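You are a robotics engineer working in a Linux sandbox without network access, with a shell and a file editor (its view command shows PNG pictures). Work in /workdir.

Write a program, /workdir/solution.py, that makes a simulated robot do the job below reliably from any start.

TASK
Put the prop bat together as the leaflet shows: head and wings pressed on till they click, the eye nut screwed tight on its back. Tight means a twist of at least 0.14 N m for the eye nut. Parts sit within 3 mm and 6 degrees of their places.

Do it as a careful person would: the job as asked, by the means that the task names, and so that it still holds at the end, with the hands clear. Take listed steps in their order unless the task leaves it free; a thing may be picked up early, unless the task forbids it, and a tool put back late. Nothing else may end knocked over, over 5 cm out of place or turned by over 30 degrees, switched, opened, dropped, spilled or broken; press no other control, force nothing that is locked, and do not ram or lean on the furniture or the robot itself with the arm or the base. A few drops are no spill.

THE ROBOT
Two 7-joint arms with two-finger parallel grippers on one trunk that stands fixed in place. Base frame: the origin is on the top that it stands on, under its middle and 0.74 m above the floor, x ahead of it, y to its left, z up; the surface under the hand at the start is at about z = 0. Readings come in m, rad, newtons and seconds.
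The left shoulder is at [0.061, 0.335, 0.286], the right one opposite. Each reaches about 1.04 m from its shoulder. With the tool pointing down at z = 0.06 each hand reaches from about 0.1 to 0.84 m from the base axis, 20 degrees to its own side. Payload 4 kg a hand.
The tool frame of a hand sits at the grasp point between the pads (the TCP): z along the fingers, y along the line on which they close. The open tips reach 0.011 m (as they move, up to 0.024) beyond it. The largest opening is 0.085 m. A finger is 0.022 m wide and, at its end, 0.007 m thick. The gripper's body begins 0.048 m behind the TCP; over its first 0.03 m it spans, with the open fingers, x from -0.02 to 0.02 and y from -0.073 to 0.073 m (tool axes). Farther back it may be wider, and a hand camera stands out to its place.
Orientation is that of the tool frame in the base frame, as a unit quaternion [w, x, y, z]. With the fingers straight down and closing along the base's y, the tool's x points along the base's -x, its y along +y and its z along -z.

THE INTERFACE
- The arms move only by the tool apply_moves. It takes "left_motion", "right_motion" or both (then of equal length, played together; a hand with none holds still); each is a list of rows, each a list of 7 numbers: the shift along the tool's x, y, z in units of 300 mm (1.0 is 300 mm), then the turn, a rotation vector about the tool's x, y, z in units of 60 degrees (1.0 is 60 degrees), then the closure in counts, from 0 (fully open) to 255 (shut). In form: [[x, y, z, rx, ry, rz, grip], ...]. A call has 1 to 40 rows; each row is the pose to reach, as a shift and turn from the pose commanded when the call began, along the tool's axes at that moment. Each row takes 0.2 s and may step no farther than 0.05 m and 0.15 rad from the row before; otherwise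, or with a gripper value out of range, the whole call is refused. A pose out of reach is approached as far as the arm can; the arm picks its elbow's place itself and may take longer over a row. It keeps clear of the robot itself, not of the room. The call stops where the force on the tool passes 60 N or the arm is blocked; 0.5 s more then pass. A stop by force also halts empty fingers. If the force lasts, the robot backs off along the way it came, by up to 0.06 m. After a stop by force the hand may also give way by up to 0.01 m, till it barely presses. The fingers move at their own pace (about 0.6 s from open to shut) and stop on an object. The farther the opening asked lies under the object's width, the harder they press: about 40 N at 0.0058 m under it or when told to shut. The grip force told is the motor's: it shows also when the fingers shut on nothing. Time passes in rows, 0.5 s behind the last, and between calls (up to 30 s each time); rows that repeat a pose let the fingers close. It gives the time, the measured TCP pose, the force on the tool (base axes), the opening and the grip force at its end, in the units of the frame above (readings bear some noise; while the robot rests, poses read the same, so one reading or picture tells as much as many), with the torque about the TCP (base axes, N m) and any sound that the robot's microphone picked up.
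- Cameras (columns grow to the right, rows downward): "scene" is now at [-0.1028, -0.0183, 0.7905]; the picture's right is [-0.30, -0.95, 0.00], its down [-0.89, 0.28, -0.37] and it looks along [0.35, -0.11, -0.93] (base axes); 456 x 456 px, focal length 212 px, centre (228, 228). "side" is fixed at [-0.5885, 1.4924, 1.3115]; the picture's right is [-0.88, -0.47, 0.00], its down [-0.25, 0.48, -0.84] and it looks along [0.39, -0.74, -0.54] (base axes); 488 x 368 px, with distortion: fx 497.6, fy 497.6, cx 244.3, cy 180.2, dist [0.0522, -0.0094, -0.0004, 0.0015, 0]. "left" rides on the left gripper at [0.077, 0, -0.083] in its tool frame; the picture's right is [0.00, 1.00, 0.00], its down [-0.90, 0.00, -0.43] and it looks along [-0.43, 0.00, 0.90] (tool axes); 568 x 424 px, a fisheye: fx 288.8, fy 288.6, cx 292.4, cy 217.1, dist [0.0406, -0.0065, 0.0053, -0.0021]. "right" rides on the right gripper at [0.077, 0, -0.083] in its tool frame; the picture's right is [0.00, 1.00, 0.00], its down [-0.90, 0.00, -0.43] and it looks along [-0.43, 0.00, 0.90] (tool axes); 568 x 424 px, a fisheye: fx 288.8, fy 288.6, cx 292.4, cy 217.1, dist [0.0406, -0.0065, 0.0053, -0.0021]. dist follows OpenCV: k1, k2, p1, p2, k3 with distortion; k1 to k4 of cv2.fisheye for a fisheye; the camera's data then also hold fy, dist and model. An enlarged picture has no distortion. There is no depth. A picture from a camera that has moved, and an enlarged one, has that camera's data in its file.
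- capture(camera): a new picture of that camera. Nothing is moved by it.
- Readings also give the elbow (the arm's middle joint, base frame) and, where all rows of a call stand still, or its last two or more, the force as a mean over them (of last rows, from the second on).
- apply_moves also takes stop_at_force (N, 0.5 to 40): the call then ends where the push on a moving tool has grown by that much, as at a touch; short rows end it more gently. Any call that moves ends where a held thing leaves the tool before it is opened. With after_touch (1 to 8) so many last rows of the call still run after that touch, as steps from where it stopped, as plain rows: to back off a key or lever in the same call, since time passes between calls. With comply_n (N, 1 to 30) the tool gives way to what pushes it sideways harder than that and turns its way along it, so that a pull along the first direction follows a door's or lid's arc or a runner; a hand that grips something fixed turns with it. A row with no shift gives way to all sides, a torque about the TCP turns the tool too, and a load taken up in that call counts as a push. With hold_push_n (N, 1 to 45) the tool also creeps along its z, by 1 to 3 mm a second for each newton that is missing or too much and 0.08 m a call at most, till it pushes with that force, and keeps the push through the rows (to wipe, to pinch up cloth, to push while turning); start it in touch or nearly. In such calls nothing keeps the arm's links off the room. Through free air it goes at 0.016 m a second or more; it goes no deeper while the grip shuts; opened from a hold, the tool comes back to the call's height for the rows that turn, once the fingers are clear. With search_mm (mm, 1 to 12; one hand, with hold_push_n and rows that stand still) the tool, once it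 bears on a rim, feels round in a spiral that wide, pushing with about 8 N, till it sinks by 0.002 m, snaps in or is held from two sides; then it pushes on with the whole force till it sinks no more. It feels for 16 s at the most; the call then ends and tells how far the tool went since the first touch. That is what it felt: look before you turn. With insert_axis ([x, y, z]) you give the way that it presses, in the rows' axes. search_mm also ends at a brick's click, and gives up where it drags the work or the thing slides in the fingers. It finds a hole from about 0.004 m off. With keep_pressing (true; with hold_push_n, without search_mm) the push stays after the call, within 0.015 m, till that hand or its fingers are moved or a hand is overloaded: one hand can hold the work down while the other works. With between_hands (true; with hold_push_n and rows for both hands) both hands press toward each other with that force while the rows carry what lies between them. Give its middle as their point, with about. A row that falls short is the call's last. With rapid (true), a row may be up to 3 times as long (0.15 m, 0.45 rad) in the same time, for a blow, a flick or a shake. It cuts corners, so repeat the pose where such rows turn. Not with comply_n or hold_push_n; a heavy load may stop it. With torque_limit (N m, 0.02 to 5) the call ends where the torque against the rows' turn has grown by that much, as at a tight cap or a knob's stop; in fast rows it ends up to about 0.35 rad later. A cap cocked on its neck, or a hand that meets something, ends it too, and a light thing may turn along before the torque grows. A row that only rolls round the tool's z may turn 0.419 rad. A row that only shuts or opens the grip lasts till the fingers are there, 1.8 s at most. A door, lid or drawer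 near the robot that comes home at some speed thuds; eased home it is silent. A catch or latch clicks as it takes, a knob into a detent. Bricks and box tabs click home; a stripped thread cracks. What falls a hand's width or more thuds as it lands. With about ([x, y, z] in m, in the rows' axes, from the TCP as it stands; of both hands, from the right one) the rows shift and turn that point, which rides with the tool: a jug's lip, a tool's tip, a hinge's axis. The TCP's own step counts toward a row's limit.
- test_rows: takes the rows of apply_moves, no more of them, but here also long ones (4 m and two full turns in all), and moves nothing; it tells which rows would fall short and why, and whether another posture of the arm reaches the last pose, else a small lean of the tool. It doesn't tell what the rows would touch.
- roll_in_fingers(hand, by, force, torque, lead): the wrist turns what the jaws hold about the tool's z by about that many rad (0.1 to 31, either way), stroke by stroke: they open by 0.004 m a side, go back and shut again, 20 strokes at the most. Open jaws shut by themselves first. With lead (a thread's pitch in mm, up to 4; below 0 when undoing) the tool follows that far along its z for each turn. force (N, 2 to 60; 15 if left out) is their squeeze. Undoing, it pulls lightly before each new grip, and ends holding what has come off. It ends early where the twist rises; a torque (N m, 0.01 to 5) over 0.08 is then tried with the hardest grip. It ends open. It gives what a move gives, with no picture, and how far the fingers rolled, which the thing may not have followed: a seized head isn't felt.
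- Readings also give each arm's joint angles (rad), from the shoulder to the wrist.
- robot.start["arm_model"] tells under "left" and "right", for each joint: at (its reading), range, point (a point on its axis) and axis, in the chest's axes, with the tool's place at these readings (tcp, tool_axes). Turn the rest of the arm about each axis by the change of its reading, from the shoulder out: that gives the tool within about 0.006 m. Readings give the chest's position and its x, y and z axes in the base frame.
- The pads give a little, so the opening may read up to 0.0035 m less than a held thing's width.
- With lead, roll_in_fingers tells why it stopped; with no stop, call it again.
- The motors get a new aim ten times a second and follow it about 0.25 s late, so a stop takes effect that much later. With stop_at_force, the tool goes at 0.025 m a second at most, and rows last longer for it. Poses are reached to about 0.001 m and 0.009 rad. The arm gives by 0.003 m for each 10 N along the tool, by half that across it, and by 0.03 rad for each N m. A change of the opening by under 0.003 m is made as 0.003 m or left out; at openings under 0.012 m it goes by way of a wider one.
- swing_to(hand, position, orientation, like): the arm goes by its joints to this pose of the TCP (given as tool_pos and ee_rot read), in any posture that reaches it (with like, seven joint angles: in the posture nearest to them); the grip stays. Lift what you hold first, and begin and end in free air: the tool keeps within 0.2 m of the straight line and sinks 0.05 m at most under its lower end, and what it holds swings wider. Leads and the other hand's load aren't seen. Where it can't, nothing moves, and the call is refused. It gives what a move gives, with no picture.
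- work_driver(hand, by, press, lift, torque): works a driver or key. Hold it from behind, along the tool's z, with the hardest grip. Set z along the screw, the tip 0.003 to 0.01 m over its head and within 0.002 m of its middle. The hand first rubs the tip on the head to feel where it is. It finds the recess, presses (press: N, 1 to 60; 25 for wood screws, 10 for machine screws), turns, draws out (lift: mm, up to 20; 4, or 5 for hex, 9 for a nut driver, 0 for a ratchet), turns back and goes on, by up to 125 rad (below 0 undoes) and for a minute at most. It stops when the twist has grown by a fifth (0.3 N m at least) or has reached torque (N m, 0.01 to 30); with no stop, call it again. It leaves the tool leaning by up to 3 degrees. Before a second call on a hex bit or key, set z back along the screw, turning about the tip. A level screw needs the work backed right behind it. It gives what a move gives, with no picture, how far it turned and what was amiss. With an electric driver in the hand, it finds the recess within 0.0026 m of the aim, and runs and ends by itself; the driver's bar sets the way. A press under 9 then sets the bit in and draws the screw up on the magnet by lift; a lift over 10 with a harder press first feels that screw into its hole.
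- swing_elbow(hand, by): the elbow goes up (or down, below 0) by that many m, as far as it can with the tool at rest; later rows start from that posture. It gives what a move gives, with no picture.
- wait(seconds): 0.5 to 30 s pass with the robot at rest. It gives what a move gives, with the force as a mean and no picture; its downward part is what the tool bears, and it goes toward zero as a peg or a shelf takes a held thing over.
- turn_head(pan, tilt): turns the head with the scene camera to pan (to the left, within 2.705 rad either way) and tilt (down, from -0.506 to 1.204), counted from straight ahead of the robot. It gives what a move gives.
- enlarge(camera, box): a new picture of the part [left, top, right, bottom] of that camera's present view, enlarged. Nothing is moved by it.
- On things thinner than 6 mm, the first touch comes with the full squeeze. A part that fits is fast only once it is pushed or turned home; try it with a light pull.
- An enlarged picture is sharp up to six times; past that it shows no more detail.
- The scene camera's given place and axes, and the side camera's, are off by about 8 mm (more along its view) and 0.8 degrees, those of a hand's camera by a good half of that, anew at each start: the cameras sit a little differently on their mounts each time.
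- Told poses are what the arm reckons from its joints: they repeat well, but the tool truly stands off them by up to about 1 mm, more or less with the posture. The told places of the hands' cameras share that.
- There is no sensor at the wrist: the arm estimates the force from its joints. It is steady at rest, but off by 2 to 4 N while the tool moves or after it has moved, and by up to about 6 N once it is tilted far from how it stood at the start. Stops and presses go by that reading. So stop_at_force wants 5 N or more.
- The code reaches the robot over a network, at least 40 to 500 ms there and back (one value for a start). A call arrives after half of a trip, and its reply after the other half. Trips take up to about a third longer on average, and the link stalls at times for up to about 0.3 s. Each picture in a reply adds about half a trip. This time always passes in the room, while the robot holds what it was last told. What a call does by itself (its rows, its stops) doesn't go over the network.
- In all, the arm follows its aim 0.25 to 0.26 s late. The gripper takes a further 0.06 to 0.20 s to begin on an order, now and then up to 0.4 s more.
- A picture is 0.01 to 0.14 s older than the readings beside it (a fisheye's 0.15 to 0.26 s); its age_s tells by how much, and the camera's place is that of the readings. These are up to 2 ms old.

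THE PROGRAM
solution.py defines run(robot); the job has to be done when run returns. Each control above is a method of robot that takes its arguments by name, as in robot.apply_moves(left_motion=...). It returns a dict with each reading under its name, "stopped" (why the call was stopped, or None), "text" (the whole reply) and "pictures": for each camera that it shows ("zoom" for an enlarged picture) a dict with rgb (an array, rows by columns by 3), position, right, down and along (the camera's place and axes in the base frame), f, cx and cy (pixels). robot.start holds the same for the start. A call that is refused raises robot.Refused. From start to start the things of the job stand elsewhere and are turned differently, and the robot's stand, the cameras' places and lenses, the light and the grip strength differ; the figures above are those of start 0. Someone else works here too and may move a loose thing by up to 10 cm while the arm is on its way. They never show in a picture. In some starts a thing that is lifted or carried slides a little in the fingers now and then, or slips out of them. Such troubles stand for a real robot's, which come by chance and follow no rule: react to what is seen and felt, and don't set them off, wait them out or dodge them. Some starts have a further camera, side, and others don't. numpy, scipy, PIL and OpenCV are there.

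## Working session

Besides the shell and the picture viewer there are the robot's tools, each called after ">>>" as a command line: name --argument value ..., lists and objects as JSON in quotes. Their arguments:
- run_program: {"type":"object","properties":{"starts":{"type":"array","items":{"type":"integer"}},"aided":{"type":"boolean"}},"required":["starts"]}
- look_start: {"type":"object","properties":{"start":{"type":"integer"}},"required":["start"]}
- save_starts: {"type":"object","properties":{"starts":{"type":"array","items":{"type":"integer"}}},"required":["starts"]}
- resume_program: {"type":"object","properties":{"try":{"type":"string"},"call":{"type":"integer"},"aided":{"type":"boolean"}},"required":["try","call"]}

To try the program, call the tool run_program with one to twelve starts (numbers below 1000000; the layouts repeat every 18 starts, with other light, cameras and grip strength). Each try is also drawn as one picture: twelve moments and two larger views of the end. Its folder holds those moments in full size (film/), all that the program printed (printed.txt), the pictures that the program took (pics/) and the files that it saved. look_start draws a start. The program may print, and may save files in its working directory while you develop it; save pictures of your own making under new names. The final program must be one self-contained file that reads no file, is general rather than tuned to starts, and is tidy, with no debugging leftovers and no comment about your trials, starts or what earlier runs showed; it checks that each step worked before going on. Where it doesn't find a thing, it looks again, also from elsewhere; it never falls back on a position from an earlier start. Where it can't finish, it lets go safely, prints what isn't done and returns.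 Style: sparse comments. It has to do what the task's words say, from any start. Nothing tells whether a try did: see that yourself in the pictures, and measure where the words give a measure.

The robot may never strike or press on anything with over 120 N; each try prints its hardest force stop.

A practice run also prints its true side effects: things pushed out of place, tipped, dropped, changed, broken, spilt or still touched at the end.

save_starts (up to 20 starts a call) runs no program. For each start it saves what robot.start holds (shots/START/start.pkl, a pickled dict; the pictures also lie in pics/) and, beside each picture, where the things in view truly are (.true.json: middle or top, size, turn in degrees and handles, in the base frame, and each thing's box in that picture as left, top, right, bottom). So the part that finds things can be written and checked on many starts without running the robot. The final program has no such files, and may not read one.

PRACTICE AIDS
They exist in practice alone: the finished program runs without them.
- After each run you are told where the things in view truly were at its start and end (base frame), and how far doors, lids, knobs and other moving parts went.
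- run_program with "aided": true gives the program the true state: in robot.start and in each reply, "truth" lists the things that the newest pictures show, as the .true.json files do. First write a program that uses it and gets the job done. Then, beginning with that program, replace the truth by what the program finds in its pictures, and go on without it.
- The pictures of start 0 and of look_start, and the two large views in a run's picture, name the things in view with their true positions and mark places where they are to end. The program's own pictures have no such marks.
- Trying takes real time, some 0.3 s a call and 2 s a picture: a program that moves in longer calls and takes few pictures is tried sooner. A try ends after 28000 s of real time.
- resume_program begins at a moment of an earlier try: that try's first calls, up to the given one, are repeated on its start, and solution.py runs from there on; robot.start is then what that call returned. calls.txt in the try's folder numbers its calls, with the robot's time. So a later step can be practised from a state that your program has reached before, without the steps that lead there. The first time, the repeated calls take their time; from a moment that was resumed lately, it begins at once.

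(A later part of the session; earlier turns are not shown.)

```bash
cd /workdir && wc -l src/*.py solution.py && ls runs | tail -12 && cat src/h_job.py
```

```text
    78 src/a_math.py
   129 src/b_shapes.py
   222 src/c_vision.py
    78 src/d_room.py
   254 src/e_arm.py
    71 src/f_parts.py
   165 src/g_plan.py
   466 src/h_job.py
  1581 solution.py
  3044 total
025_start6
025_start8
026_start1
027_start1
028_start13
028_start15
028_start16
028_start17
028_start2
028_start5
028_start6
028_start8


# ---------------------------------------------------------------- the job

WIDE = (8, 8, 6, 4, 4, 2.5, 1.5, 1, 0.6, 0.6)
PEG = 9 * MM
THREAD, PITCH, TURN = 5.5 * MM, 1 * MM, 2 * np.pi
PRESS, PLAY, SLID = 3 * MM, 12 * DEG, 20 * DEG
STATIONS = [(1, -0.2), (1, 0.05), (1, -0.45), (1, -0.7), (0, -0.2), (0, 0.05), (0, 0.3), (0, 0.55)]


class Job:
    def __init__(self, robot):
        self.arms = [Arm(robot, side) for side in ('left', 'right')]
        self.parts = make_parts()
        self.body, self.nut = self.parts[0], self.parts[-1]
        self.planner = Planner(self.arms, self.parts)
        self.tight, self.turned, self.near = False, 0.0, -0.2

    def bring(self, arm, goal):
        """Brings the empty hand to a pose, with the other arm out of the way."""
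        obstacles = self.planner.obstacles()
        self.arms[arm is self.arms[0]].park(obstacles)
        arm.swing(goal if goal[2, 3] > arm.HIGH - MM else arm.above(goal), obstacles)
        if arm.count:
            arm.grip(arm.OPEN)
        if goal[2, 3] < arm.HIGH - MM:
            arm.travel(goal, obstacles)

    # Finding

    def apart_from(self, picture, *parts):
        for other in self.parts:
            if self.planner.where(other) is not None and other not in parts:
                picture = picture.without(other.shape, self.planner.where(other))
        return picture

    def group(self, part):
        return self.planner.bat() if part is self.body else [part]

    def sought(self, picture, part):
        """The picture with all other known things masked, and the shape to look for in it."""
        return self.apart_from(picture, *self.group(part)), self.bat_shape() if part is self.body else part.shape

    def examine(self, arm, part, guess):
        """Looks closely at where a loose part should lie. Gives its pose there and how well the picture bears it out."""
        points = (self.bat_shape() if part is self.body else part.shape).points
        picture, shape = self.sought(arm.look(carry(guess, points), 0.02), part)

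        def rated(found):
            merit = found.matched * (found.seen > 0.4) * spots_agree(picture, shape, found.pose)
            return Find(found.pose, merit if shape.dark else merit * stands_free(picture, shape, found.pose))

        def best_of(starts, doubt, *widths):
            return max((rated(fit([(picture, shape)], T, doubt, *widths)) for T in starts), key=lambda f: f.merit)

        resting, leaning = (10, 10, 0.5, part.wobble, part.wobble, 15), (10, 10, 3, 10, 10, 15)
        best = rated(best_fit(picture, shape, guess, resting, WIDE))
        if best.merit < part.likeness + 0.15:
            found = search(picture, shape, part.rests, shape.centre(guess), 0.025)
            starts = [f.pose for f in found if f.merit > 0.7 * max(f.merit for f in found)] or [guess]
            best = max(best, best_of(starts, resting), key=lambda f: f.merit)
            if best.merit < part.likeness + 0.1 and part is not self.body:
                other = best_of([guess, *starts], leaning, WIDE)
                best = other if other.merit > max(best.merit, part.likeness) + 0.12 else best
        return best

    def overview(self, arm):
        view = arm.capture()
        if arm.tint is None:
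            arm.tint = np.median(warmth(view)[20:220, 200:400])
        view.ground = bare_table(view, arm.tint)
        return view

    def pick_out(self, arm, view, part, places, rests):
        """Searches the view round these places and examines the likeliest finds on the open table."""
        picture, shape = self.sought(view, part)
        found = [max(search(picture, shape, rests, place, 0.12), key=lambda f: f.merit) for place in places]
        found = [f for f in found if f.merit > 0.6 and not self.planner.heights[cell_of(shape.centre(f.pose))]]
        for guess in sorted(found, key=lambda f: -f.merit)[:2]:
            if part.unsure():
                seen = self.examine(arm, part, guess.pose)
                if seen.merit > (part.likeness if part.pose is None else part.merit):
                    part.pose, part.merit = seen

    def bat_shape(self):
        hulls = [h / MM for h in self.body.shape.hulls]
        added = [carry(p.seat, h) / MM for p in self.parts if p.mounted and p.push for h in p.shape.hulls]
        return Shape(hulls[:self.body.shape.shown] + added, pale=hulls[self.body.shape.shown:])

    def scan(self, station, x=0.36, every_rest=False):
        """Takes a picture from above the table and looks in it for the parts whose place is not known."""
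        arm, y = self.arms[station[0]], station[1]
        side = np.sign(arm.shoulder[1])
        self.bring(arm, flat(x, y, side * np.pi / 2, arm.HIGH) @ FINGERS_DOWN)
        if not arm.calibrated:
            arm.calibrate()
        view = self.overview(arm)
        tiles = [np.array([a, y - side * b, 0]) for a in (0.13, 0.36, 0.55)[:2 + every_rest] for b in (-0.06, 0.15)]
        for part in self.parts:
            if part.unsure() and not part.mounted:
                self.pick_out(arm, view, part, tiles, part.rests if every_rest else part.rests[:part.usual])
        return view

    def find_missing(self, parts):
        for x in (0.36, 0.27):
            for station in sorted(STATIONS, key=lambda s: abs(s[1] + 0.1 * s[0] - 0.05 - self.near)):
                if all(part.pose is not None for part in parts):
                    return
                try:
                    self.scan(station, x, True)
                except Setback:
                    continue

    def survey(self):
        for arm in self.arms:
            arm.rise(self.planner.obstacles())
        views = [self.scan(station) for station in STATIONS]
        self.find_missing(self.parts)
        for view in views:
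            for part in self.parts:
                if part.pose is not None:
                    view.ground |= view.without(part.shape, part.pose, 10 * MM).hidden & ~view.hidden
        self.planner.map(*carve(views))

    # Handling

    def take(self, part, arm, grasp):
        """Picks the part up, unless it turns out to lie otherwise than planned for."""
        planned = part.pose
        hover = raised(planned @ grasp.pose, HOVER)
        upright = flat(*part.shape.centre(planned)[:2], yaw_of(hover @ link(2, np.pi / 2)) + np.pi / 2) @ FINGERS_DOWN
        choice = [hover] + [raised(upright, z) @ pose((-x, 0, 0)) for z in (0.1, 0.15, 0.22) for x in (0.03, -0.02)]
        self.bring(arm, self.viewpoint(arm, choice, self.planner.obstacles(), part.shape, planned))
        part.pose, part.merit = self.examine(arm, part, planned)
        if part.merit < part.likeness:
            part.pose, self.near = None, planned[1, 3]
            return False
        goal = part.pose @ grasp.pose
        shift, turn = apart(planned @ grasp.pose, goal)
        if shift > 12 * MM or turn > 15 * DEG:
            return False
        lowest = carry(goal, pad_points(grasp.width))[:, 2].min()
        arm.grip(grasp.opening)
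        arm.travel(backed_off(goal, 0.04), self.planner.obstacles([part]))
        arm.move(backed_off(goal, 0.005), 0.01, stop_at_force=15)
        arm.settle(backed_off(goal, 0.005))
        if lowest < 1.5 * MM:
            arm.move(raised(goal, 0.5 * MM - lowest))
            stretch = (tip_reach(arm.gap) - tip_reach(grasp.width)) * goal[2, 2]
            goal = raised(arm.touch_down(7 * MM), stretch + 0.3 * MM)
        arm.move(goal)
        arm.grip(0)
        if abs(arm.gap - grasp.width) > 3.5 * MM + 0.05 * grasp.width:
            self.let_go(arm, grasp)
            raise Setback(f'the {part.name} was not gripped well')
        held = inv(arm.pose) @ part.pose
        part.held = pose((0, -(held @ grasp.pose)[1, 3], 0)) @ held
        return True

    def let_go(self, arm, grasp):
        arm.grip(grasp.opening)
        arm.move(backed_off(arm.pose, 0.05))

    def look_in_hand(self, arm, part):
        """Finds where the part sits in the fingers now."""
        tool = arm.pose
        picture = self.apart_from(arm.look(carry(tool @ part.held, part.rim)), *self.group(part))
        pivot = tool @ pose((0, 0, tip_reach(arm.gap) - 5 * MM))
        best = fit([(picture, part.shape)], tool @ part.held, part.play, pivot=pivot)
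        for turn in (0, 15, -15, 30, -30, 50, -50, 70, -70):
            if best.matched < 0.75:
                guess = pivot @ pose(turn=(0, turn * DEG, 0)) @ inv(pivot) @ tool @ part.held
                other = fit([(picture, part.shape)], guess, (5, 0.3, 5, 2, 10, 2), WIDE, pivot)
                best = other if other.matched > best.matched + 0.1 else best
        if best.matched > 0.6:
            part.held = inv(tool) @ best.pose

    def carry_to(self, arm, part, goal):
        if carry(arm.pose @ part.held, part.rim)[:, 2].min() < 0.015:
            arm.move(raised(arm.pose, 0.01 if part is self.body else 0.025))
        group = self.group(part)
        rim = np.vstack([carry(other.seat, other.rim) for other in group]) if part is self.body else part.rim
        arm.travel(goal, self.planner.obstacles(group), carry(part.held, rim))

    def set_down(self, arm, part, grasp, target):
        self.carry_to(arm, part, raised(target @ inv(part.held), 0.012 if part is self.body else 0.03))
        before = part.held
        self.look_in_hand(arm, part)
        if apart(before, part.held)[1] > SLID:
            target = part.laid(target @ inv(before) @ part.held)
        goal = target @ inv(part.held)
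        goal = raised(goal, max(0, MM - carry(goal, pad_points(grasp.width))[:, 2].min()))
        try:
            arm.move(raised(goal, 0.006), stop_at_force=12)
            arm.settle(raised(goal, 0.006))
            arm.move(raised(goal, -0.5 * MM), 0.003)
        except Setback as setback:
            print(setback)
        part.pose = target
        self.let_go(arm, grasp)

    def viewpoint(self, arm, choice, obstacles, shape, place, load=None):
        """The tool pose from which the shape shows best, and with it the part that the hand holds."""
        def merit(T):
            gap = arm.gap if load else arm.OPEN
            picture = Picture(arm.lens, T @ arm.camera).without(fingers(gap), T)
            cost = 2 * apart(T, choice[0])[0] + 0.5 * arm.strain(T) + obstacles.hand_cost(T, gap)
            if not load:
                return 4 * in_view(picture, shape, place) - cost
            carried = load.shape, T @ load.held
            seen = min(in_view(self.apart_from(picture, self.body, load).without(*carried), shape, place), 0.6)
            return 2 * (seen + in_view(picture.without(shape, place), *carried)) - cost - obstacles.cost(
                carried[1], load.rim, 10 * MM)

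        return max(choice, key=merit)

    def fit_bat(self, picture, guess):
        """Finds the whole bat near the guess, then goes by the body alone: the parts on it have some play."""
        doubt = (10, 10, 0.3, 0.2, 0.2, 10)
        whole = best_fit(picture, self.bat_shape(), guess, doubt, WIDE)
        for part in self.parts[1:]:
            if part.mounted:
                picture = picture.without(part.shape, whole.pose @ part.seat)
        body = fit([(picture, self.body.shape)], raised(whole.pose, -whole.pose[2, 3]), doubt, WIDE[5:])
        if whole.matched < 0.45 or max(whole.matched, body.matched) < 0.7:
            self.body.doubted = True
            raise Setback('the bat is not where it was')
        self.body.pose = body.pose if body.matched > 0.7 and body.seen > 0.15 else whole.pose

    def line_up(self, arm, part, grasp, seat):
        """Holds the part just over its peg or stud. Gives the tool pose at which it will be home."""
        def home():
            return seats(part, self.body.pose)[seat] @ inv(part.held)

        choice = [raised(home() @ pose((x, y, 0)), 0.06) for x in (0, -0.06, 0.06) for y in (0, -0.06, 0.06)]
        self.carry_to(arm, part, self.viewpoint(
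            arm, choice, self.planner.obstacles([part]), self.body.shape, self.body.pose, part))
        self.look_in_hand(arm, part)
        if apart(part.held, inv(grasp.pose))[1] > SLID:
            raise Setback(f'the {part.name} has turned in the fingers')
        picture = arm.look(carry(self.body.pose, self.bat_shape().points)).without(part.shape, arm.pose @ part.held)
        self.fit_bat(self.apart_from(picture, part, *self.planner.bat()), self.body.pose)
        arm.move(raised(home(), 0.05))
        arm.move(raised(home(), PEG + 4 * MM), stop_at_force=15)
        arm.settle(raised(home(), PEG + 4 * MM))
        return home()

    def slip_on(self, arm, home):
        """Dabs round the peg till the socket slides halfway onto it."""
        def dab(offset):
            arm.settle(pose(offset) @ raised(home, PEG + 4 * MM))
            arm.nudge((halfway - arm.pose[2, 3]) * UP)
            return arm.pose[2, 3] - halfway

        halfway, left = home[2, 3] + PEG / 2, []
        offsets = [radius * MM * np.array([np.cos(k * TURN / 6), np.sin(k * TURN / 6), 0])
                   for radius, ring in ((0, [0]), (1.3, [0, 2, 4, 1, 3, 5]), (2.5, range(6))) for k in ring]
        for offset in offsets:
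            left.append(dab(offset))
            if left[-1] < 2.6 * MM:
                return
            arm.nudge((left[-1] + 4 * MM) * UP)
        dab(offsets[np.argmin(left)])

    def press_on(self, arm, part, grasp):
        for _ in range(3):
            home = self.line_up(arm, part, grasp, 0)
            idle, asked = arm.reading('force')[2], home[2, 3] + PEG / 2
            self.slip_on(arm, home)
            while not part.mounted and arm.reading('force')[2] - idle < part.push and asked > home[2, 3] - 0.018:
                asked -= 1.5 * MM
                part.mounted = 'snap' in arm.nudge(-1.5 * MM * UP)['text']
            arm.nudge(UP * max(arm.pose[2, 3] - asked, 0.1 * MM))
            if part.mounted:
                return self.let_go(arm, grasp)
            arm.move(raised(arm.pose, 0.03), 0.005)
        raise Setback(f'the {part.name} did not click')

    def twist(self, arm, held, angle):
        """Turns the hand clockwise about the nut. Gives the angle by which the whole bat turned along."""
        axis, stud = flat(*(arm.pose @ held)[:2, 3], 0), self.body.pose @ self.nut.seat
        angles = np.linspace(0, angle, int(angle / 0.12) + 2)
        arm.follow([axis @ flat(0, 0, -a, -PITCH * a / TURN) @ inv(axis) @ arm.pose for a in [*angles[1:], angle]])
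        picture, bat = self.sought(arm.capture(), self.body)
        for along in np.arange(0, angle + DEG, 5 * DEG):
            found = fit([(picture, bat)], stud @ flat(0, 0, -along) @ inv(self.nut.seat), (3, 3, 0.5, 0.2, 0.2, 10),
                        WIDE, stud)
            if found.matched > 0.6:
                along, self.body.pose = wrap(yaw_of(stud) - yaw_of(found.pose)), found.pose
                self.turned += angle - along
                return along
        self.body.doubted = True
        raise Setback('the bat is not where it was')

    def on_stud(self, heading):
        """The nut's pose after the turns made so far."""
        x, y, z = (self.body.pose @ self.nut.seat)[:3, 3]
        return flat(x, y, heading, z + max(THREAD - PITCH * self.turned / TURN, 0))

    def screw_on(self, arm, grasp, seat):
        home = self.line_up(arm, self.nut, grasp, seat)
        held = self.nut.held
        arm.move(raised(home, THREAD + 2 * MM))
        arm.touch_down(6 * MM)
        self.nut.mounted, self.turned = True, 0.0
        arm.nudge(-PRESS * UP)
        self.twist(arm, held, TURN / 4)
        arm.nudge(PRESS * UP)
        if not arm.held_fast():
            self.nut.mounted = False
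            arm.move(raised(arm.pose, 0.03))
            raise Setback('the thread of the eye nut did not catch')
        self.tighten(arm, grasp, yaw_of(home @ held), TURN / 4)

    def tighten(self, arm, grasp, heading, left=TURN / 2):
        """Half a turn at a time from this heading. Slack fingers, which do not drag the bat about, spin the nut down;
        the last turn is made gripping and pressing."""
        held = inv(grasp.pose)
        for _ in range(18):
            if self.turned < (THREAD / PITCH - 0.3) * TURN:
                arm.grip(grasp.width + 5 * MM)
                self.twist(arm, held, left + PLAY)
                self.turned -= PLAY
            elif self.draw_tight(arm, grasp):
                self.tight = True
                return self.let_go(arm, grasp)
            arm.grip(0.04)
            back = [self.on_stud(heading - angle) @ grasp.pose for angle in np.linspace(TURN / 2, 0, 5)]
            arm.follow(paced([arm.pose, *back[1:]], 0.01, 0.14))
            arm.settle(back[-1])
            left = TURN / 2
        raise Setback('the eye nut did not come tight')

    def draw_tight(self, arm, grasp):
        """Pressed down, the bat stays put against about twice the twist asked for: the nut is tight once it turns along."""
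        arm.grip(0)
        if abs(arm.gap - grasp.width) > 2.5 * MM:
            raise Setback('the eye nut does not sit on the stud')
        arm.nudge(-PRESS * UP)
        follows = [0.0]
        while len(follows) <= 18 and sum(follows[-2:]) < 13 * DEG:
            follows.append(self.twist(arm, inv(grasp.pose), 10 * DEG))
        arm.nudge(PRESS * UP)
        return sum(follows[-2:]) >= 13 * DEG

    def view_bat(self):
        """Brings the handier arm over the bat and finds it anew. Gives the picture, or None if it is gone."""
        obstacles, stud = self.planner.obstacles(), (self.body.pose @ self.nut.seat)[:3, 3]
        choice = [flat(*stud[:2], yaw_of(self.body.pose) + yaw, z) @ FINGERS_DOWN @ pose((-0.04, 0, 0))
                  for z in (0.2, 0.26) for yaw in (np.pi, 0, np.pi / 2, -np.pi / 2)]
        arm = min(self.arms, key=lambda a: min(a.strain(T) for T in choice) + 0.5 * a.parked)
        self.bring(arm, self.viewpoint(arm, choice, obstacles, self.bat_shape(), self.body.pose))
        picture = self.sought(arm.look(carry(self.body.pose, self.bat_shape().points)), self.body)[0]
        self.fit_bat(picture, self.body.pose)
        return picture

    def nut_heading(self, picture):
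        """How the nut stands on the stud, or None if it is not there."""
        found = max((fit([(picture, self.nut.shape)], self.on_stud(heading), (1, 1, 1.5, 0.2, 0.2, 10), WIDE[5:])
                     for heading in np.arange(0, 180, 12) * DEG), key=lambda f: f.matched)
        return yaw_of(found.pose) if found.matched > 0.55 else None

    def go_on_tightening(self):
        nut = self.nut
        heading = self.nut_heading(self.view_bat())
        if heading is None:
            nut.mounted, nut.pose = False, None
            return
        costs = mount_costs(self.arms, nut, self.body.pose, self.planner.obstacles(self.planner.bat()))
        off = wrap(2 * (heading - np.array([yaw_of(T) for T in seats(nut, self.body.pose)]))) / 2
        seat, k, g = np.unravel_index((np.minimum(costs, 50) + 100 * abs(off)[:, None, None] ** 2).argmin(), costs.shape)
        arm, grasp, heading = self.arms[k], nut.grasps[g], yaw_of(seats(nut, self.body.pose)[seat]) + off[seat]
        goal = self.on_stud(heading) @ grasp.pose
        self.bring(arm, raised(goal, HOVER))
        arm.grip(0.04)
        try:
            arm.move(goal, stop_at_force=15)
            self.tighten(arm, grasp, heading)
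        except Setback:
            self.let_go(arm, grasp)
            raise

    def step(self, move):
        part, arm, grasp = move[:3]
        if not self.take(part, arm, grasp):
            return
        source = arm.pose
        try:
            if move.seat is None:
                self.set_down(arm, part, grasp, move.place)
            elif part.push:
                self.press_on(arm, part, grasp)
            else:
                self.screw_on(arm, grasp, move.seat)
        except Setback:
            self.empty_hand(arm, part, grasp, source)
            raise

    def empty_hand(self, arm, part, grasp, source):
        """After a setback: what the hand still holds goes back to where it came from."""
        arm.wait()
        if not part.mounted and arm.count == 255 and arm.gap > 3 * MM:
            try:
                return self.set_down(arm, part, grasp, part.laid(source @ part.held))
            except Setback:
                arm.wait()
        if not part.mounted:
            part.pose, self.near = None, arm.pose[1, 3]
        self.let_go(arm, grasp)

    def done(self, part):
        return part.mounted and (self.tight or part is not self.nut)

    def work_on(self, part, ahead=False):
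        """Fits the part, or with `ahead` only lays it ready."""
        for _ in range(24):
            if self.body.doubted:
                self.body.doubted, self.near, self.body.pose = False, self.body.pose[1, 3], None
            self.find_missing([self.body, part])
            if self.done(part) or part.pose is None or self.body.pose is None:
                return
            move = None
            try:
                if part.mounted:
                    self.go_on_tightening()
                    continue
                if len(self.planner.bat()) == 1:
                    move = self.planner.body_move()
                move = move or self.planner.next_move(part, ahead) or self.planner.body_move(part)
                if move is None or ahead and move.seat is not None:
                    return
                self.step(move)
            except Setback as setback:
                print(setback)
                if move:
                    move.part.mishaps[self.arms.index(move.arm), [g is move.grasp for g in move.part.grasps]] += 1

    def assemble(self):
        self.survey()
        for part in self.parts[1:]:
            self.work_on(part, ahead=True)
        for part in self.parts[1:]:
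            self.work_on(part)
            if not self.done(part):
                break

    def clear_hands(self):
        for arm in self.arms:
            arm.park(self.planner.obstacles())


def backed_off(T, distance):
    """The pose from which the fingers come to T: up, within the plane of the pads."""
    return pose(distance * unit(UP - T[2, 1] * T[:3, 1])) @ T


def run(robot):
    job = Job(robot)
    try:
        job.assemble()
        job.clear_hands()
    except (Setback, robot.Refused) as trouble:
        print('Stopped:', trouble)
    undone = [part.name for part in job.parts[1:] if not job.done(part)]
    print('Not done: ' + ', '.join(undone) if undone else 'The bat is assembled.')
```

```bash
cd /workdir && cat src/a_math.py src/b_shapes.py src/c_vision.py src/d_room.py
```

```text
"""Assembles the prop bat: head, left wing, right wing, eye nut."""
import copy
from collections import namedtuple

import cv2
import numpy as np
from numpy.linalg import inv, norm
from scipy import ndimage
from scipy.spatial import ConvexHull
from scipy.spatial.transform import Rotation

MM = 1e-3
DEG = np.pi / 180
UP = np.array([0.0, 0.0, 1.0])

Fit = namedtuple('Fit', 'pose matched seen')
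Find = namedtuple('Find', 'pose merit')
Grasp = namedtuple('Grasp', 'pose width opening mounts cost')


class Setback(Exception):
    """A step did not work out and may be tried again."""


# ---------------------------------------------------------------- poses

def pose(at=(0, 0, 0), turn=(0, 0, 0)):
    T = np.eye(4)
    T[:3, :3] = Rotation.from_rotvec(turn).as_matrix()
    T[:3, 3] = at
    return T


def frame(x, y, z, at):
    T = np.eye(4)
    T[:3, :3] = Rotation.from_matrix(np.column_stack([x, y, z])).as_matrix()
    T[:3, 3] = at
    return T


def flat(x, y, yaw, z=0.0):
    return pose((x, y, z), (0, 0, yaw))


def raised(T, dz):
    return pose((0, 0, dz)) @ T


def carry(T, points):
    return points @ np.swapaxes(T[..., :3, :3], -1, -2) + T[..., None, :3, 3]


def turn_of(T):
    return Rotation.from_matrix(T[..., :3, :3]).as_rotvec()


def yaw_of(T):
    return np.arctan2(T[1, 0], T[0, 0])


def wrap(angle):
    return (angle + np.pi) % (2 * np.pi) - np.pi


def unit(v):
    return np.asarray(v, float) / norm(v)


def apart(A, B):
    return norm(A[:3, 3] - B[:3, 3]), norm(turn_of(inv(A) @ B))


def blend(A, B, share):
    D = inv(A) @ B
    return A @ pose(D[:3, 3] * share, turn_of(D) * share)


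FINGERS_DOWN = pose(turn=(np.pi, 0, 0))


# ---------------------------------------------------------------- shapes (mm)

def box(x, y, z):
    return np.array([[a, b, c] for a in x for b in y for c in z], float)


def ball(centre, radii, n=20):
    u, v = np.meshgrid(np.arange(n) * 2 * np.pi / n, np.linspace(-1, 1, n // 2 + 1)[1:-1] * np.pi / 2)
    points = np.c_[(np.cos(u) * np.cos(v)).ravel(), (np.sin(u) * np.cos(v)).ravel(), np.sin(v).ravel()]
    return centre + np.vstack([points, UP, -UP]) * radii


def rod(a, b, radius, n=12):
    axis = unit(np.subtract(b, a))
    u = unit(np.cross(axis, UP if abs(axis[2]) < 0.9 else [0, 1, 0]))
    t = np.arange(n) * 2 * np.pi / n
    rim = radius * (np.outer(np.cos(t), u) + np.outer(np.sin(t), np.cross(axis, u)))
    return np.vstack([a + rim, b + rim])


def mirrored(hulls):
    return [h * [1, -1, 1] for h in hulls]


class Shape:
    """A union of convex hulls. Only the first ones are looked for in pictures: `extra` ones can hide their outline,
    `pale` ones stay behind it."""

    def __init__(self, hulls, extra=(), pale=(), dark=True, spots=()):
        self.dark, self.spots = dark, [h * MM for h in spots]
        self.shown, self.hiding = len(hulls), len(hulls) + len(extra)
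        self.hulls = [h * MM for h in [*hulls, *extra, *pale]]
        self.points = np.vstack(self.hulls)
        self.middle = (self.points.min(0) + self.points.max(0)) / 2
        self.radius = norm(self.points - self.middle, axis=1).max()
        ends, faces = [], []
        for points in self.hulls[:self.shown]:
            hull = ConvexHull(points)
            normal = hull.equations[:, :3]
            for j in range(3):
                other = hull.neighbors[:, j]
                keep = (other > np.arange(len(other))) & ((normal * normal[other]).sum(1) < 0.99999)
                ends.append(points[hull.simplices[keep][:, [(j + 1) % 3, (j + 2) % 3]]])
                faces.append(np.stack([normal[keep], normal[other[keep]]], 1))
        self.ends, self.faces = np.vstack(ends), np.vstack(faces)

    def centre(self, T):
        return carry(T, self.middle[None])[0]


def body_hulls():
    side = [box((4.7, 11.1), (27.8, 34.1), (53, 66.7)),
            rod((-32, 7, 55.3), (-49.8, 16.9, 54), 2), rod((-49.8, 16.9, 54), (-59.7, 14, 50), 2)]
    return [ball((-4, 0, 58), (38.6, 19.7, 17.7), 28), box((20, 57.3), (-8.8, 8.8), (46, 51.2)),
            box((-0.6, 16.6), (-39.3, 39.3), (51.8, 57.2)), box((45.7, 52), (-3.1, 3.1), (47, 60.6)),
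            rod((-12, 0, 65), (-12, 0, 76.8), 7.9, 24), rod((-12, 0, 70), (-12, 0, 82.7), 2.8, 16),
            *side, *mirrored(side)]


def head_shape():
    ear = np.vstack([ball((-1.2, 10.1, 33.5), (3.6, 7.9, 6.8), 8), ball((-1.2, 15.4, 49.2), 0.4, 6)])
    eye = ball((13.2, 7.4, 27), 3, 10)
    return Shape([box((-7.7, 7.7), (-7.7, 7.7), (0, 11.1)), ball((1.9, 0, 22.3), (14.9, 16, 13), 24),
                  ball((15.8, 0, 18.6), (8, 7.5, 6), 16), ear, eye, *mirrored([ear, eye])], spots=[eye, *mirrored([eye])])


def wing_hulls():
    def skin(*corners):
        return np.array([[x, y, z] for x, y in corners for z in (0, 2.1)])

    edge = [(-33.8, 8.3), (-25.8, 28.5), (-25.4, 39.5), (-29.9, 49.1), (-43.7, 61.3), (-28.2, 70.9), (-22, 80.7),
            (-24.4, 93.3), (-28.9, 103.8), (-10.1, 103.5), (-1.6, 107.3), (4.4, 114.4), (11.4, 135), (28.5, 99.2)]
    root, elbow, wrist = (2.2, 8), (8.9, 29.7), (29.1, 60.1)
    ribs = [(wrist, (37.1, 59.4)), (wrist, (-44.3, 61.1)), (wrist, (-28.8, 104.1)), (wrist, (26.8, 99.9)),
            ((26.8, 99.9), (10.3, 134.5))]
    hulls = [box((-7.7, 7.7), (-7.7, 7.7), (0, 15.3)), skin(edge[0], root, elbow), skin(edge[0], wrist, elbow),
             rod((*root, 2.8), (*elbow, 2.8), 4.4), rod((*elbow, 2.8), (*wrist, 2.8), 4.4)]
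    hulls += [skin(wrist, a, b) for a, b in zip(edge, edge[1:])]
    return hulls + [rod((*a, 1.5), (*b, 1.5), 1.7, 8) for a, b in ribs]


def nut_hulls():
    def section(angle):
        t = np.arange(12) * np.pi / 6
        r = 11.4 + 3 * np.cos(t)
        return np.c_[r * np.cos(angle), 3 * np.sin(t), 21.5 + r * np.sin(angle)]

    ring = [np.vstack([section(a), section(a + np.pi / 9)]) for a in np.arange(18) * np.pi / 9]
    return [rod((0, 0, 0), (0, 0, 7.6), 8.5, 24), *ring]


def tip_reach(gap):
    """How far the finger tips stand beyond the TCP at this opening (m)."""
    return np.sqrt(0.0575 ** 2 - (gap / 2 - 0.0057) ** 2) - 0.0332


def fingers(gap):
    h, t = gap / 2 / MM, tip_reach(gap) / MM + 0.4
    y = (h, h + 6.6)
    pad = np.vstack([box((-10.85, 10.85), y, (t - 37.3, t - 4.4)), box((-9.6, 9.6), y, (t - 1.3,)),
                     box((-6.4, 6.4), y, (t,))])
    links = [np.vstack([box((-8, 8), (h + 6, h + 13), (t - 5,)), box((-8, 8), (h + 6, h + 17), (t - 40,))]),
             np.vstack([box((-20, 20), (h + 0.5, h + 15), (t - 58,)), box((-20, 20), (6, 68), (-76,)),
                        box((-14, 14), (h + 1, h + 33), (t - 39, t - 56))])]
    palm = np.vstack([box((-20, 20), (-33, 33), (-60,)), rod((0, 0, -72), (0, 0, -90), 38)])
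    return Shape([pad, *mirrored([pad])], [*links, *mirrored(links), palm])


def hand_points(gap):
    """Points on the finger tips, and on the rest of the hand up to the wrist (m)."""
    def pair(*offsets):
        return [sign * offset for offset in offsets for sign in (-1, 1)]

    h, t = gap / 2 / MM, tip_reach(gap) / MM
    wide = 65 + h / 5
    tips = box((-11, 0, 11), pair(h, h + 12), (t, t - 18))
    rest = [box((-14, 14), pair(h + 17), (t - 30,)), box((-14, 14), pair(h + 28), (t - 40,)),
            box((-16, 0, 16), pair(h / 2 + 45), (-45,)), box((-20, 0, 20), pair(wide, wide / 2), (-68,)),
            box((60, 80, 98), (-22, 0, 22), (-78,)), box((98,), (-22, 22), (-115,)), box((80,), (-45, 0, 45), (-140, -165)),
            box((-55,), (-25, 0, 25), (-80, -120)), rod((0, 0, -100), (0, 0, -150), 47, 12),
            rod((0, 0, -200), (0, 0, -250), 48, 8), rod((0, 0, -295), (0, 0, -340), 55, 8)]
    return tips * MM, np.vstack(rest) * MM


def pad_points(*gaps):
    """The corners of the finger tips at these openings (m)."""
    return np.vstack([box((-0.011, 0.011), (-y, y), (tip_reach(gap),)) for gap in gaps for y in (gap / 2, gap / 2 + 0.007)])


# ---------------------------------------------------------------- pictures

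class Picture:
    def __init__(self, data, camera):
        self.data, self.camera = data, camera
        self.size = data['rgb'].shape[:2]
        self.log = np.log(cv2.GaussianBlur(data['rgb'].astype(np.float32), (0, 0), 1.0) + 12)
        self.hidden = np.zeros(self.size, bool)
        self.ground = np.ones(self.size, bool)

    def project(self, points):
        return project(self.data, self.camera, points)

    def per_metre(self, point):
        return self.data['f'] / norm(point - self.camera[:3, 3])

    def cover(self, hulls, T, grow=0):
        mask = np.zeros(self.size, np.uint8)
        for hull in hulls:
            corners = np.round(self.project(carry(T, hull)).clip(-2e4, 2e4) * 16).astype(np.int32)
            cv2.fillConvexPoly(mask, cv2.convexHull(corners), 1, cv2.LINE_8, 4)
        return cv2.dilate(mask, np.ones((2 * int(grow) + 1,) * 2, np.uint8)) > 0

    def without(self, shape, T, margin=2 * MM):
        """A copy in which this shape hides what lies behind it."""
        other = copy.copy(self)
        other.hidden = self.hidden | self.cover(shape.hulls, T, 2 + margin * self.per_metre(shape.centre(T)))
        return other


def camera_of(data):
    return frame(*(data[key] for key in ('right', 'down', 'along', 'position')))


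def project(lens, camera, points):
    p = carry(inv(camera), points)
    xy = p[..., :2] / np.maximum(p[..., 2:], 1e-3)
    if lens.get('model') == 'fisheye':
        r = norm(xy, axis=-1, keepdims=True) + 1e-12
        t = np.arctan(r)
        xy = xy / r * t * np.polyval([*lens['dist'][::-1], 1], t * t)
    return xy * [lens['f'], lens.get('fy', lens['f'])] + [lens['cx'] - 0.5, lens['cy'] - 0.5]


def sample(image, uv, outside=0):
    return cv2.remap(image.astype(np.float32), np.ascontiguousarray(uv, np.float32), None, cv2.INTER_LINEAR,
                     borderMode=cv2.BORDER_CONSTANT, borderValue=(outside,) * 3)


def gradient(image):
    return np.stack([cv2.Sobel(image, cv2.CV_32F, *way) for way in ((1, 0), (0, 1))], -1) / 8


def outline(picture, shape, T, count=260):
    """Points of the shape's silhouette, their pixels and the outward directions there."""
    eye = carry(inv(T), picture.camera[None, :3, 3])[0]
    facing = np.einsum('ijk,ik->ij', shape.faces, eye - shape.ends[:, 0]) > 0
    rim = facing[:, 0] != facing[:, 1]
    ends, outward = shape.ends[rim], shape.faces[rim].sum(1)
    chord = np.diff(picture.project(carry(T, ends)), axis=1)[:, 0]
    length = norm(chord, axis=1) + 1e-9
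    run = np.cumsum(length)
    at = (np.arange(3 * count) + 0.5) * run[-1] / (3 * count)
    k = np.searchsorted(run, at)
    points = ends[k, 1] + ((run[k] - at) / length[k])[:, None] * (ends[k, 0] - ends[k, 1])
    uv = picture.project(carry(T, points))
    normal = chord[k][:, ::-1] * [1, -1] / length[k, None]
    normal *= np.sign(((picture.project(carry(T, points + 1e-4 * outward[k])) - uv) * normal).sum(1))[:, None]
    keep = sample(picture.cover(shape.hulls[:shape.hiding], T), (uv + 2 * normal)[None])[0] < 0.5
    keep[0] |= not keep.any()
    return points[keep], uv[keep], normal[keep]


def in_view(picture, shape, T):
    """The share of the shape's outline that the picture can show."""
    points = carry(T, outline(picture, shape, T)[0])
    weight = 1 / np.array([picture.per_metre(point) for point in points])
    return np.average(sample(picture.hidden, picture.project(points)[None], 1)[0] < 0.5, weights=weight)


def find_edges(picture, uv, normal, width, dark):
    """Offset and strength of the best edge within `width` pixels along each normal."""
    steps = np.arange(-width - 4, width + 4.01, 0.5)
    profile = sample(picture.log, uv[:, None] + steps[:, None] * normal[:, None], np.nan)
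    slope = np.nan_to_num(2 * ndimage.gaussian_filter1d(profile, 2.0, axis=1, order=1))
    light = slope.mean(-1)
    colour = ((slope - light[..., None]) ** 2).sum(-1)
    strength = np.sqrt(light ** 2 + 9 * colour) * (np.where(light > 0, 1, 0.25) if dark else 1)
    peak = (strength >= np.roll(strength, 1, 1)) & (strength >= np.roll(strength, -1, 1)) & (abs(steps) <= width)
    score = strength * peak * np.exp(-0.75 * (steps / width) ** 2)
    k, row = score.argmax(1).clip(1, len(steps) - 2), np.arange(len(uv))
    a, b, c = (strength[row, k + j] for j in (-1, 0, 1))
    return steps[k] + (0.25 * (a - c) / np.minimum(a - 2 * b + c, -1e-9)).clip(-0.5, 0.5), b * (score.max(1) > 0)


def fit(sights, T, doubt, widths=(4, 4, 2.5, 2.5, 1.5, 1, 1, 0.6, 0.6), pivot=None):
    """Fits the pose T to the outlines in (picture, shape) pairs, looking `widths` mm to either side in turn.
    `doubt` says how far T may be off along and about the pivot's axes (mm, degrees)."""
    pivot = pose(sights[0][1].centre(T)) if pivot is None else pivot
    first, state = inv(pivot) @ T, np.zeros(6)
    for width in widths:
        H = np.diag(1 / np.square(np.multiply(doubt, [MM] * 3 + [DEG] * 3)))
        g = -H @ state
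        matched = seen = total = 0
        for picture, shape in sights:
            points, uv, normal = outline(picture, shape, T)
            total += len(uv)
            free = sample(picture.hidden, uv[None], 1)[0] < 0.5
            if free.sum() < 8:
                continue
            points, uv, normal = points[free], uv[free], normal[free]
            scale = picture.per_metre(carry(T, points).mean(0))
            pixels = max(2.5, width * MM * scale)
            offset, strength = find_edges(picture, uv, normal, pixels, shape.dark)
            moved = [pivot @ pose(s[:3], s[3:]) @ first for s in state + 1e-5 * np.eye(6)]
            J = ((picture.project(carry(np.array(moved), points)) - uv) * normal).sum(-1).T / 1e-5
            weight = np.minimum(strength / 0.03, 1) / (1 + (offset / (0.3 * pixels)) ** 2)
            weight /= 12 * (0.08 * MM * scale + 0.2) ** 2
            H += J.T @ (J * weight[:, None])
            g += J.T @ (weight * offset)
            matched += np.sum((abs(offset) < 0.4 * MM * scale + 0.6) & (strength > 0.02))
            seen += len(uv)
        state += np.linalg.solve(H, g)
        T = pivot @ pose(state[:3], state[3:]) @ first
    return Fit(T, matched / max(seen, 1), seen / total)


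def best_fit(picture, shape, T, doubt, widths, pivot=None):
    """Like fit, but starts again from close by where the outline has caught on inner edges."""
    best = fit([(picture, shape)], T, doubt, widths, pivot)
    for way in np.vstack([picture.camera[:3, :2].T, -picture.camera[:3, :2].T]) * [1, 1, 0]:
        if 0.3 < best.matched < 0.85:
            other = fit([(picture, shape)], pose(1.5 * MM * way) @ best.pose, doubt, widths[-6:], pivot)
            best = other if other.matched > best.matched + 0.05 else best
    return best


def spots_agree(picture, shape, T):
    """1 if the shape's red spots show just where this pose has them, down to 0.5 if not at all."""
    if not shape.spots:
        return 1.0
    red = (picture.log[..., 0] - picture.log[..., 1] > 0.65) & picture.cover(shape.hulls, T)
    pixel = (MM * picture.per_metre(T[:3, 3])) ** 2
    wrong = np.count_nonzero(red & ~picture.cover(shape.spots, T, 1.5 * pixel ** 0.5))
    for spot in shape.spots:
        centre, outward = carry(T, spot).mean(0), T[:3, :3] @ unit(spot.mean(0) - shape.hulls[1].mean(0))
        due = picture.cover([spot], T)
        if outward @ unit(picture.camera[:3, 3] - centre) > 0.3 and due.any() and not picture.hidden[due].any():
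            wrong += max(0.3 * due.sum() - red[due].sum(), 0)
    return 1 - 0.5 * min(wrong / pixel / 12, 1)


def stands_free(picture, shape, T):
    """1 if the picture is plain all round the shape, less among clutter."""
    scale = MM * picture.per_metre(shape.centre(T))
    around = picture.cover(shape.hulls, T, 9 * scale) & ~picture.cover(shape.hulls, T, 2.5 * scale) & ~picture.hidden
    slope = norm(gradient(cv2.GaussianBlur(picture.log.mean(-1), (0, 0), 0.4 * scale)), axis=-1) * scale
    return min(1.2 - 1.5 * np.count_nonzero(slope[around] > 0.06) / max(around.sum(), 1), 1)


def search(picture, shape, rests, centre, reach):
    """Matches the shape's outline in each rest and heading within `reach` of a place on the table.
    Gives the best find of each rest."""
    cell = shape.radius / 22
    n, margin, sectors = int(reach / cell) + 1, 36, 16
    ticks = np.arange(-n - margin, n + margin + 1) * cell
    eye = picture.camera[:3, 3]

    def gather(images, places):
        places = np.round(places).astype(int).clip(-margin, margin) + margin
        return sum(im[v:v + 2 * n + 1, u:u + 2 * n + 1] for im, (u, v) in zip(images, places)) / len(places)

    found = []
    for rest in rests:
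        middle = shape.centre(rest)
        origin = np.r_[centre[:2], middle[2]]
        uv = picture.project(origin + np.stack([*np.meshgrid(ticks, ticks), np.zeros((len(ticks),) * 2)], -1))
        blurred = cv2.GaussianBlur(picture.log.mean(-1), (0, 0), 0.3 + 0.4 * cell * picture.per_metre(origin))
        slope = np.nan_to_num(gradient(sample(blurred, uv, np.nan)))
        size = norm(slope, axis=-1)
        weight = np.clip((size - 0.012) / 0.03, 0, 1) * (sample(picture.hidden, uv, 1) < 0.5)
        ground = sample(picture.ground, uv)
        answers = []
        for angle in np.arange(sectors) * 2 * np.pi / sectors:
            agree = slope @ np.float32([np.cos(angle), np.sin(angle)]) / (size + 1e-6)
            agree = (agree.clip(0) if shape.dark else agree) ** 6 * weight
            answers.append(cv2.GaussianBlur(cv2.dilate(agree, np.ones((3, 3))), (0, 0), 0.8))
        to_pixels = (picture.project(origin + cell * np.eye(3)[:2]) - picture.project(origin[None])).T
        best = Find(None, 0.0)
        for yaw in np.arange(0, 360, 8) * DEG:
            T = flat(*centre[:2], yaw) @ flat(*-middle[:2], 0) @ rest
            points, _, normal = outline(picture, shape, T, 50)
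            ray = carry(T, points) - eye
            at = (eye + ray * (middle[2] - eye[2]) / ray[:, 2:] - origin)[:, :2] / cell
            normal = normal @ to_pixels
            normal /= norm(normal, axis=1, keepdims=True) + 1e-12
            sector = np.round(np.arctan2(normal[:, 1], normal[:, 0]) * sectors / (2 * np.pi)).astype(int) % sectors
            around = (at * 1.15 + 6 * MM / cell * normal)[::3]
            score = gather([answers[s] for s in sector], at) * gather([ground] * len(around), around).clip(0, 0.4) / 0.4
            v, u = np.unravel_index(score.argmax(), score.shape)
            if score[v, u] > best.merit and len(points) > 15:
                best = Find(pose(((u - n) * cell, (v - n) * cell, 0)) @ T, float(score[v, u]))
        found.append(best)
    return found


def warmth(picture):
    return cv2.GaussianBlur(picture.log[..., 0] - picture.log[..., 2], (0, 0), 1.3)


def bare_table(picture, tint):
    """The pixels that show the table top, which has this warmth, or the blue tape on it."""
    off, light = warmth(picture) - tint, picture.log.mean(-1)
    table = (abs(off) < 0.025) & ~picture.hidden
    if table.sum() < 500:
        return np.zeros(picture.size, bool)
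    usual = abs(light - np.median(light[table]) + 0.08) < 0.32
    tape = ndimage.binary_opening((off < -0.2) & usual, np.ones((3, 3)))
    labels = ndimage.label(table & usual | ndimage.binary_dilation(tape, np.ones((9, 9))) & ~picture.hidden)[0]
    return (labels > 0) & (np.bincount(labels.ravel()) > 3000)[labels]


# ---------------------------------------------------------------- the table as a map of heights

CELL, CORNER, CELLS = 5 * MM, np.array([-0.25, -1.1]), (230, 440)
GRID = CORNER + CELL * np.indices(CELLS).transpose(1, 2, 0)


def cell_of(points):
    return tuple(((points[..., k] - CORNER[k]) / CELL + 0.5).astype(int).clip(0, CELLS[k] - 1) for k in (0, 1))


def footprint(points):
    mask = np.zeros(CELLS, np.uint8)
    corners = np.round((points[:, 1::-1] - CORNER[::-1]) / CELL * 16).astype(np.int32)
    return cv2.fillConvexPoly(mask, cv2.convexHull(corners), 1, cv2.LINE_8, 4) > 0


def widened(layer, cells):
    return cv2.dilate(layer.astype(np.float32), cv2.getStructuringElement(cv2.MORPH_ELLIPSE, (2 * cells + 1,) * 2))


def with_hulls(heights, hulls, T=np.eye(4)):
    for points in hulls:
        points = carry(T, points)
        heights = np.maximum(heights, footprint(points) * points[:, 2].max())
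    return heights


def carve(views):
    """Takes for an obstacle whatever the views did not see the table through; the leaflets lean back.
    Gives the heights and the cells that show bare table."""
    def votes(z, masks):
        points = np.dstack([GRID, np.full(CELLS, z)])
        return np.sum([sample(mask, view.project(points)) > 0.5 for view, mask in zip(views, masks)], 0)

    grounds = [view.ground for view in views]
    bare = votes(0, grounds) >= np.maximum(0.5 * votes(0, [~view.hidden for view in views]), 1)
    top = GRID[ndimage.binary_opening(bare, np.ones((7, 7)))]
    table = ndimage.binary_erosion(footprint(np.vstack([top, top + [1, 0]])), np.ones((7, 7)), border_value=1)
    solid = ndimage.binary_opening(~bare & table, np.ones((3, 3)))
    heights = solid * 0.09
    leaflets = ndimage.binary_opening(solid, np.ones((31, 1)))
    depth = np.cumsum(leaflets, 0)
    slope = np.where(leaflets, 0.02 + 2.75 * CELL * (depth - np.maximum.accumulate(depth * ~leaflets, 0)), np.inf)
    grounds = [ndimage.binary_erosion(mask, np.ones((5, 5))) for mask in grounds]
    for z in np.arange(0.09, 0.27, 0.02):
        solid &= votes(z, grounds) == 0
        heights[solid] = z + 0.02
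    return np.minimum(heights, slope), table & (heights == 0)


def with_robot(heights, shoulders):
    """Puts the robot's own mast and arm bases into the map."""
    for place in [np.zeros(3), *shoulders]:
        heights = heights * (norm(GRID - place[:2], axis=-1) > 0.09)
    mast = [rod((0, 0, 0), (0, 0, 72), 56, 24), box((-100, 77), (-35, 35), (0, 110)), rod((-5, 0, 0), (-50, 0, 350), 25)]
    bases = [rod(p * [1, 1, 0], p + 0.05 * UP, 0.054, 24) for p in shoulders]
    return with_hulls(heights, [h * MM for h in mast] + bases)


class Obstacles:
    """Says how near sets of points come to the things on the table: 0 is well clear, infinite is a clash."""

    def __init__(self, heights):
        self.layers = [(widened(heights, 5), 0.25), (widened(heights, 2), 2.0), (heights, np.inf)]

    def cost(self, T, points, slack=4 * MM):
        p = carry(T, points)
        cells, z = cell_of(p), np.maximum(p[..., 2], 1e-4) if slack == 0 else p[..., 2] - slack
        return np.max([np.where((layer[cells] > z).any(-1), price, 0) for layer, price in self.layers], 0)

    def hand_cost(self, T, opening):
        tips, rest = hand_points(opening)
        return np.maximum(self.cost(T, tips, 0), self.cost(T, rest))

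    def bare(self, T, points):
        return ~(self.layers[0][0][cell_of(carry(T, points))] > 0).any(-1)
```

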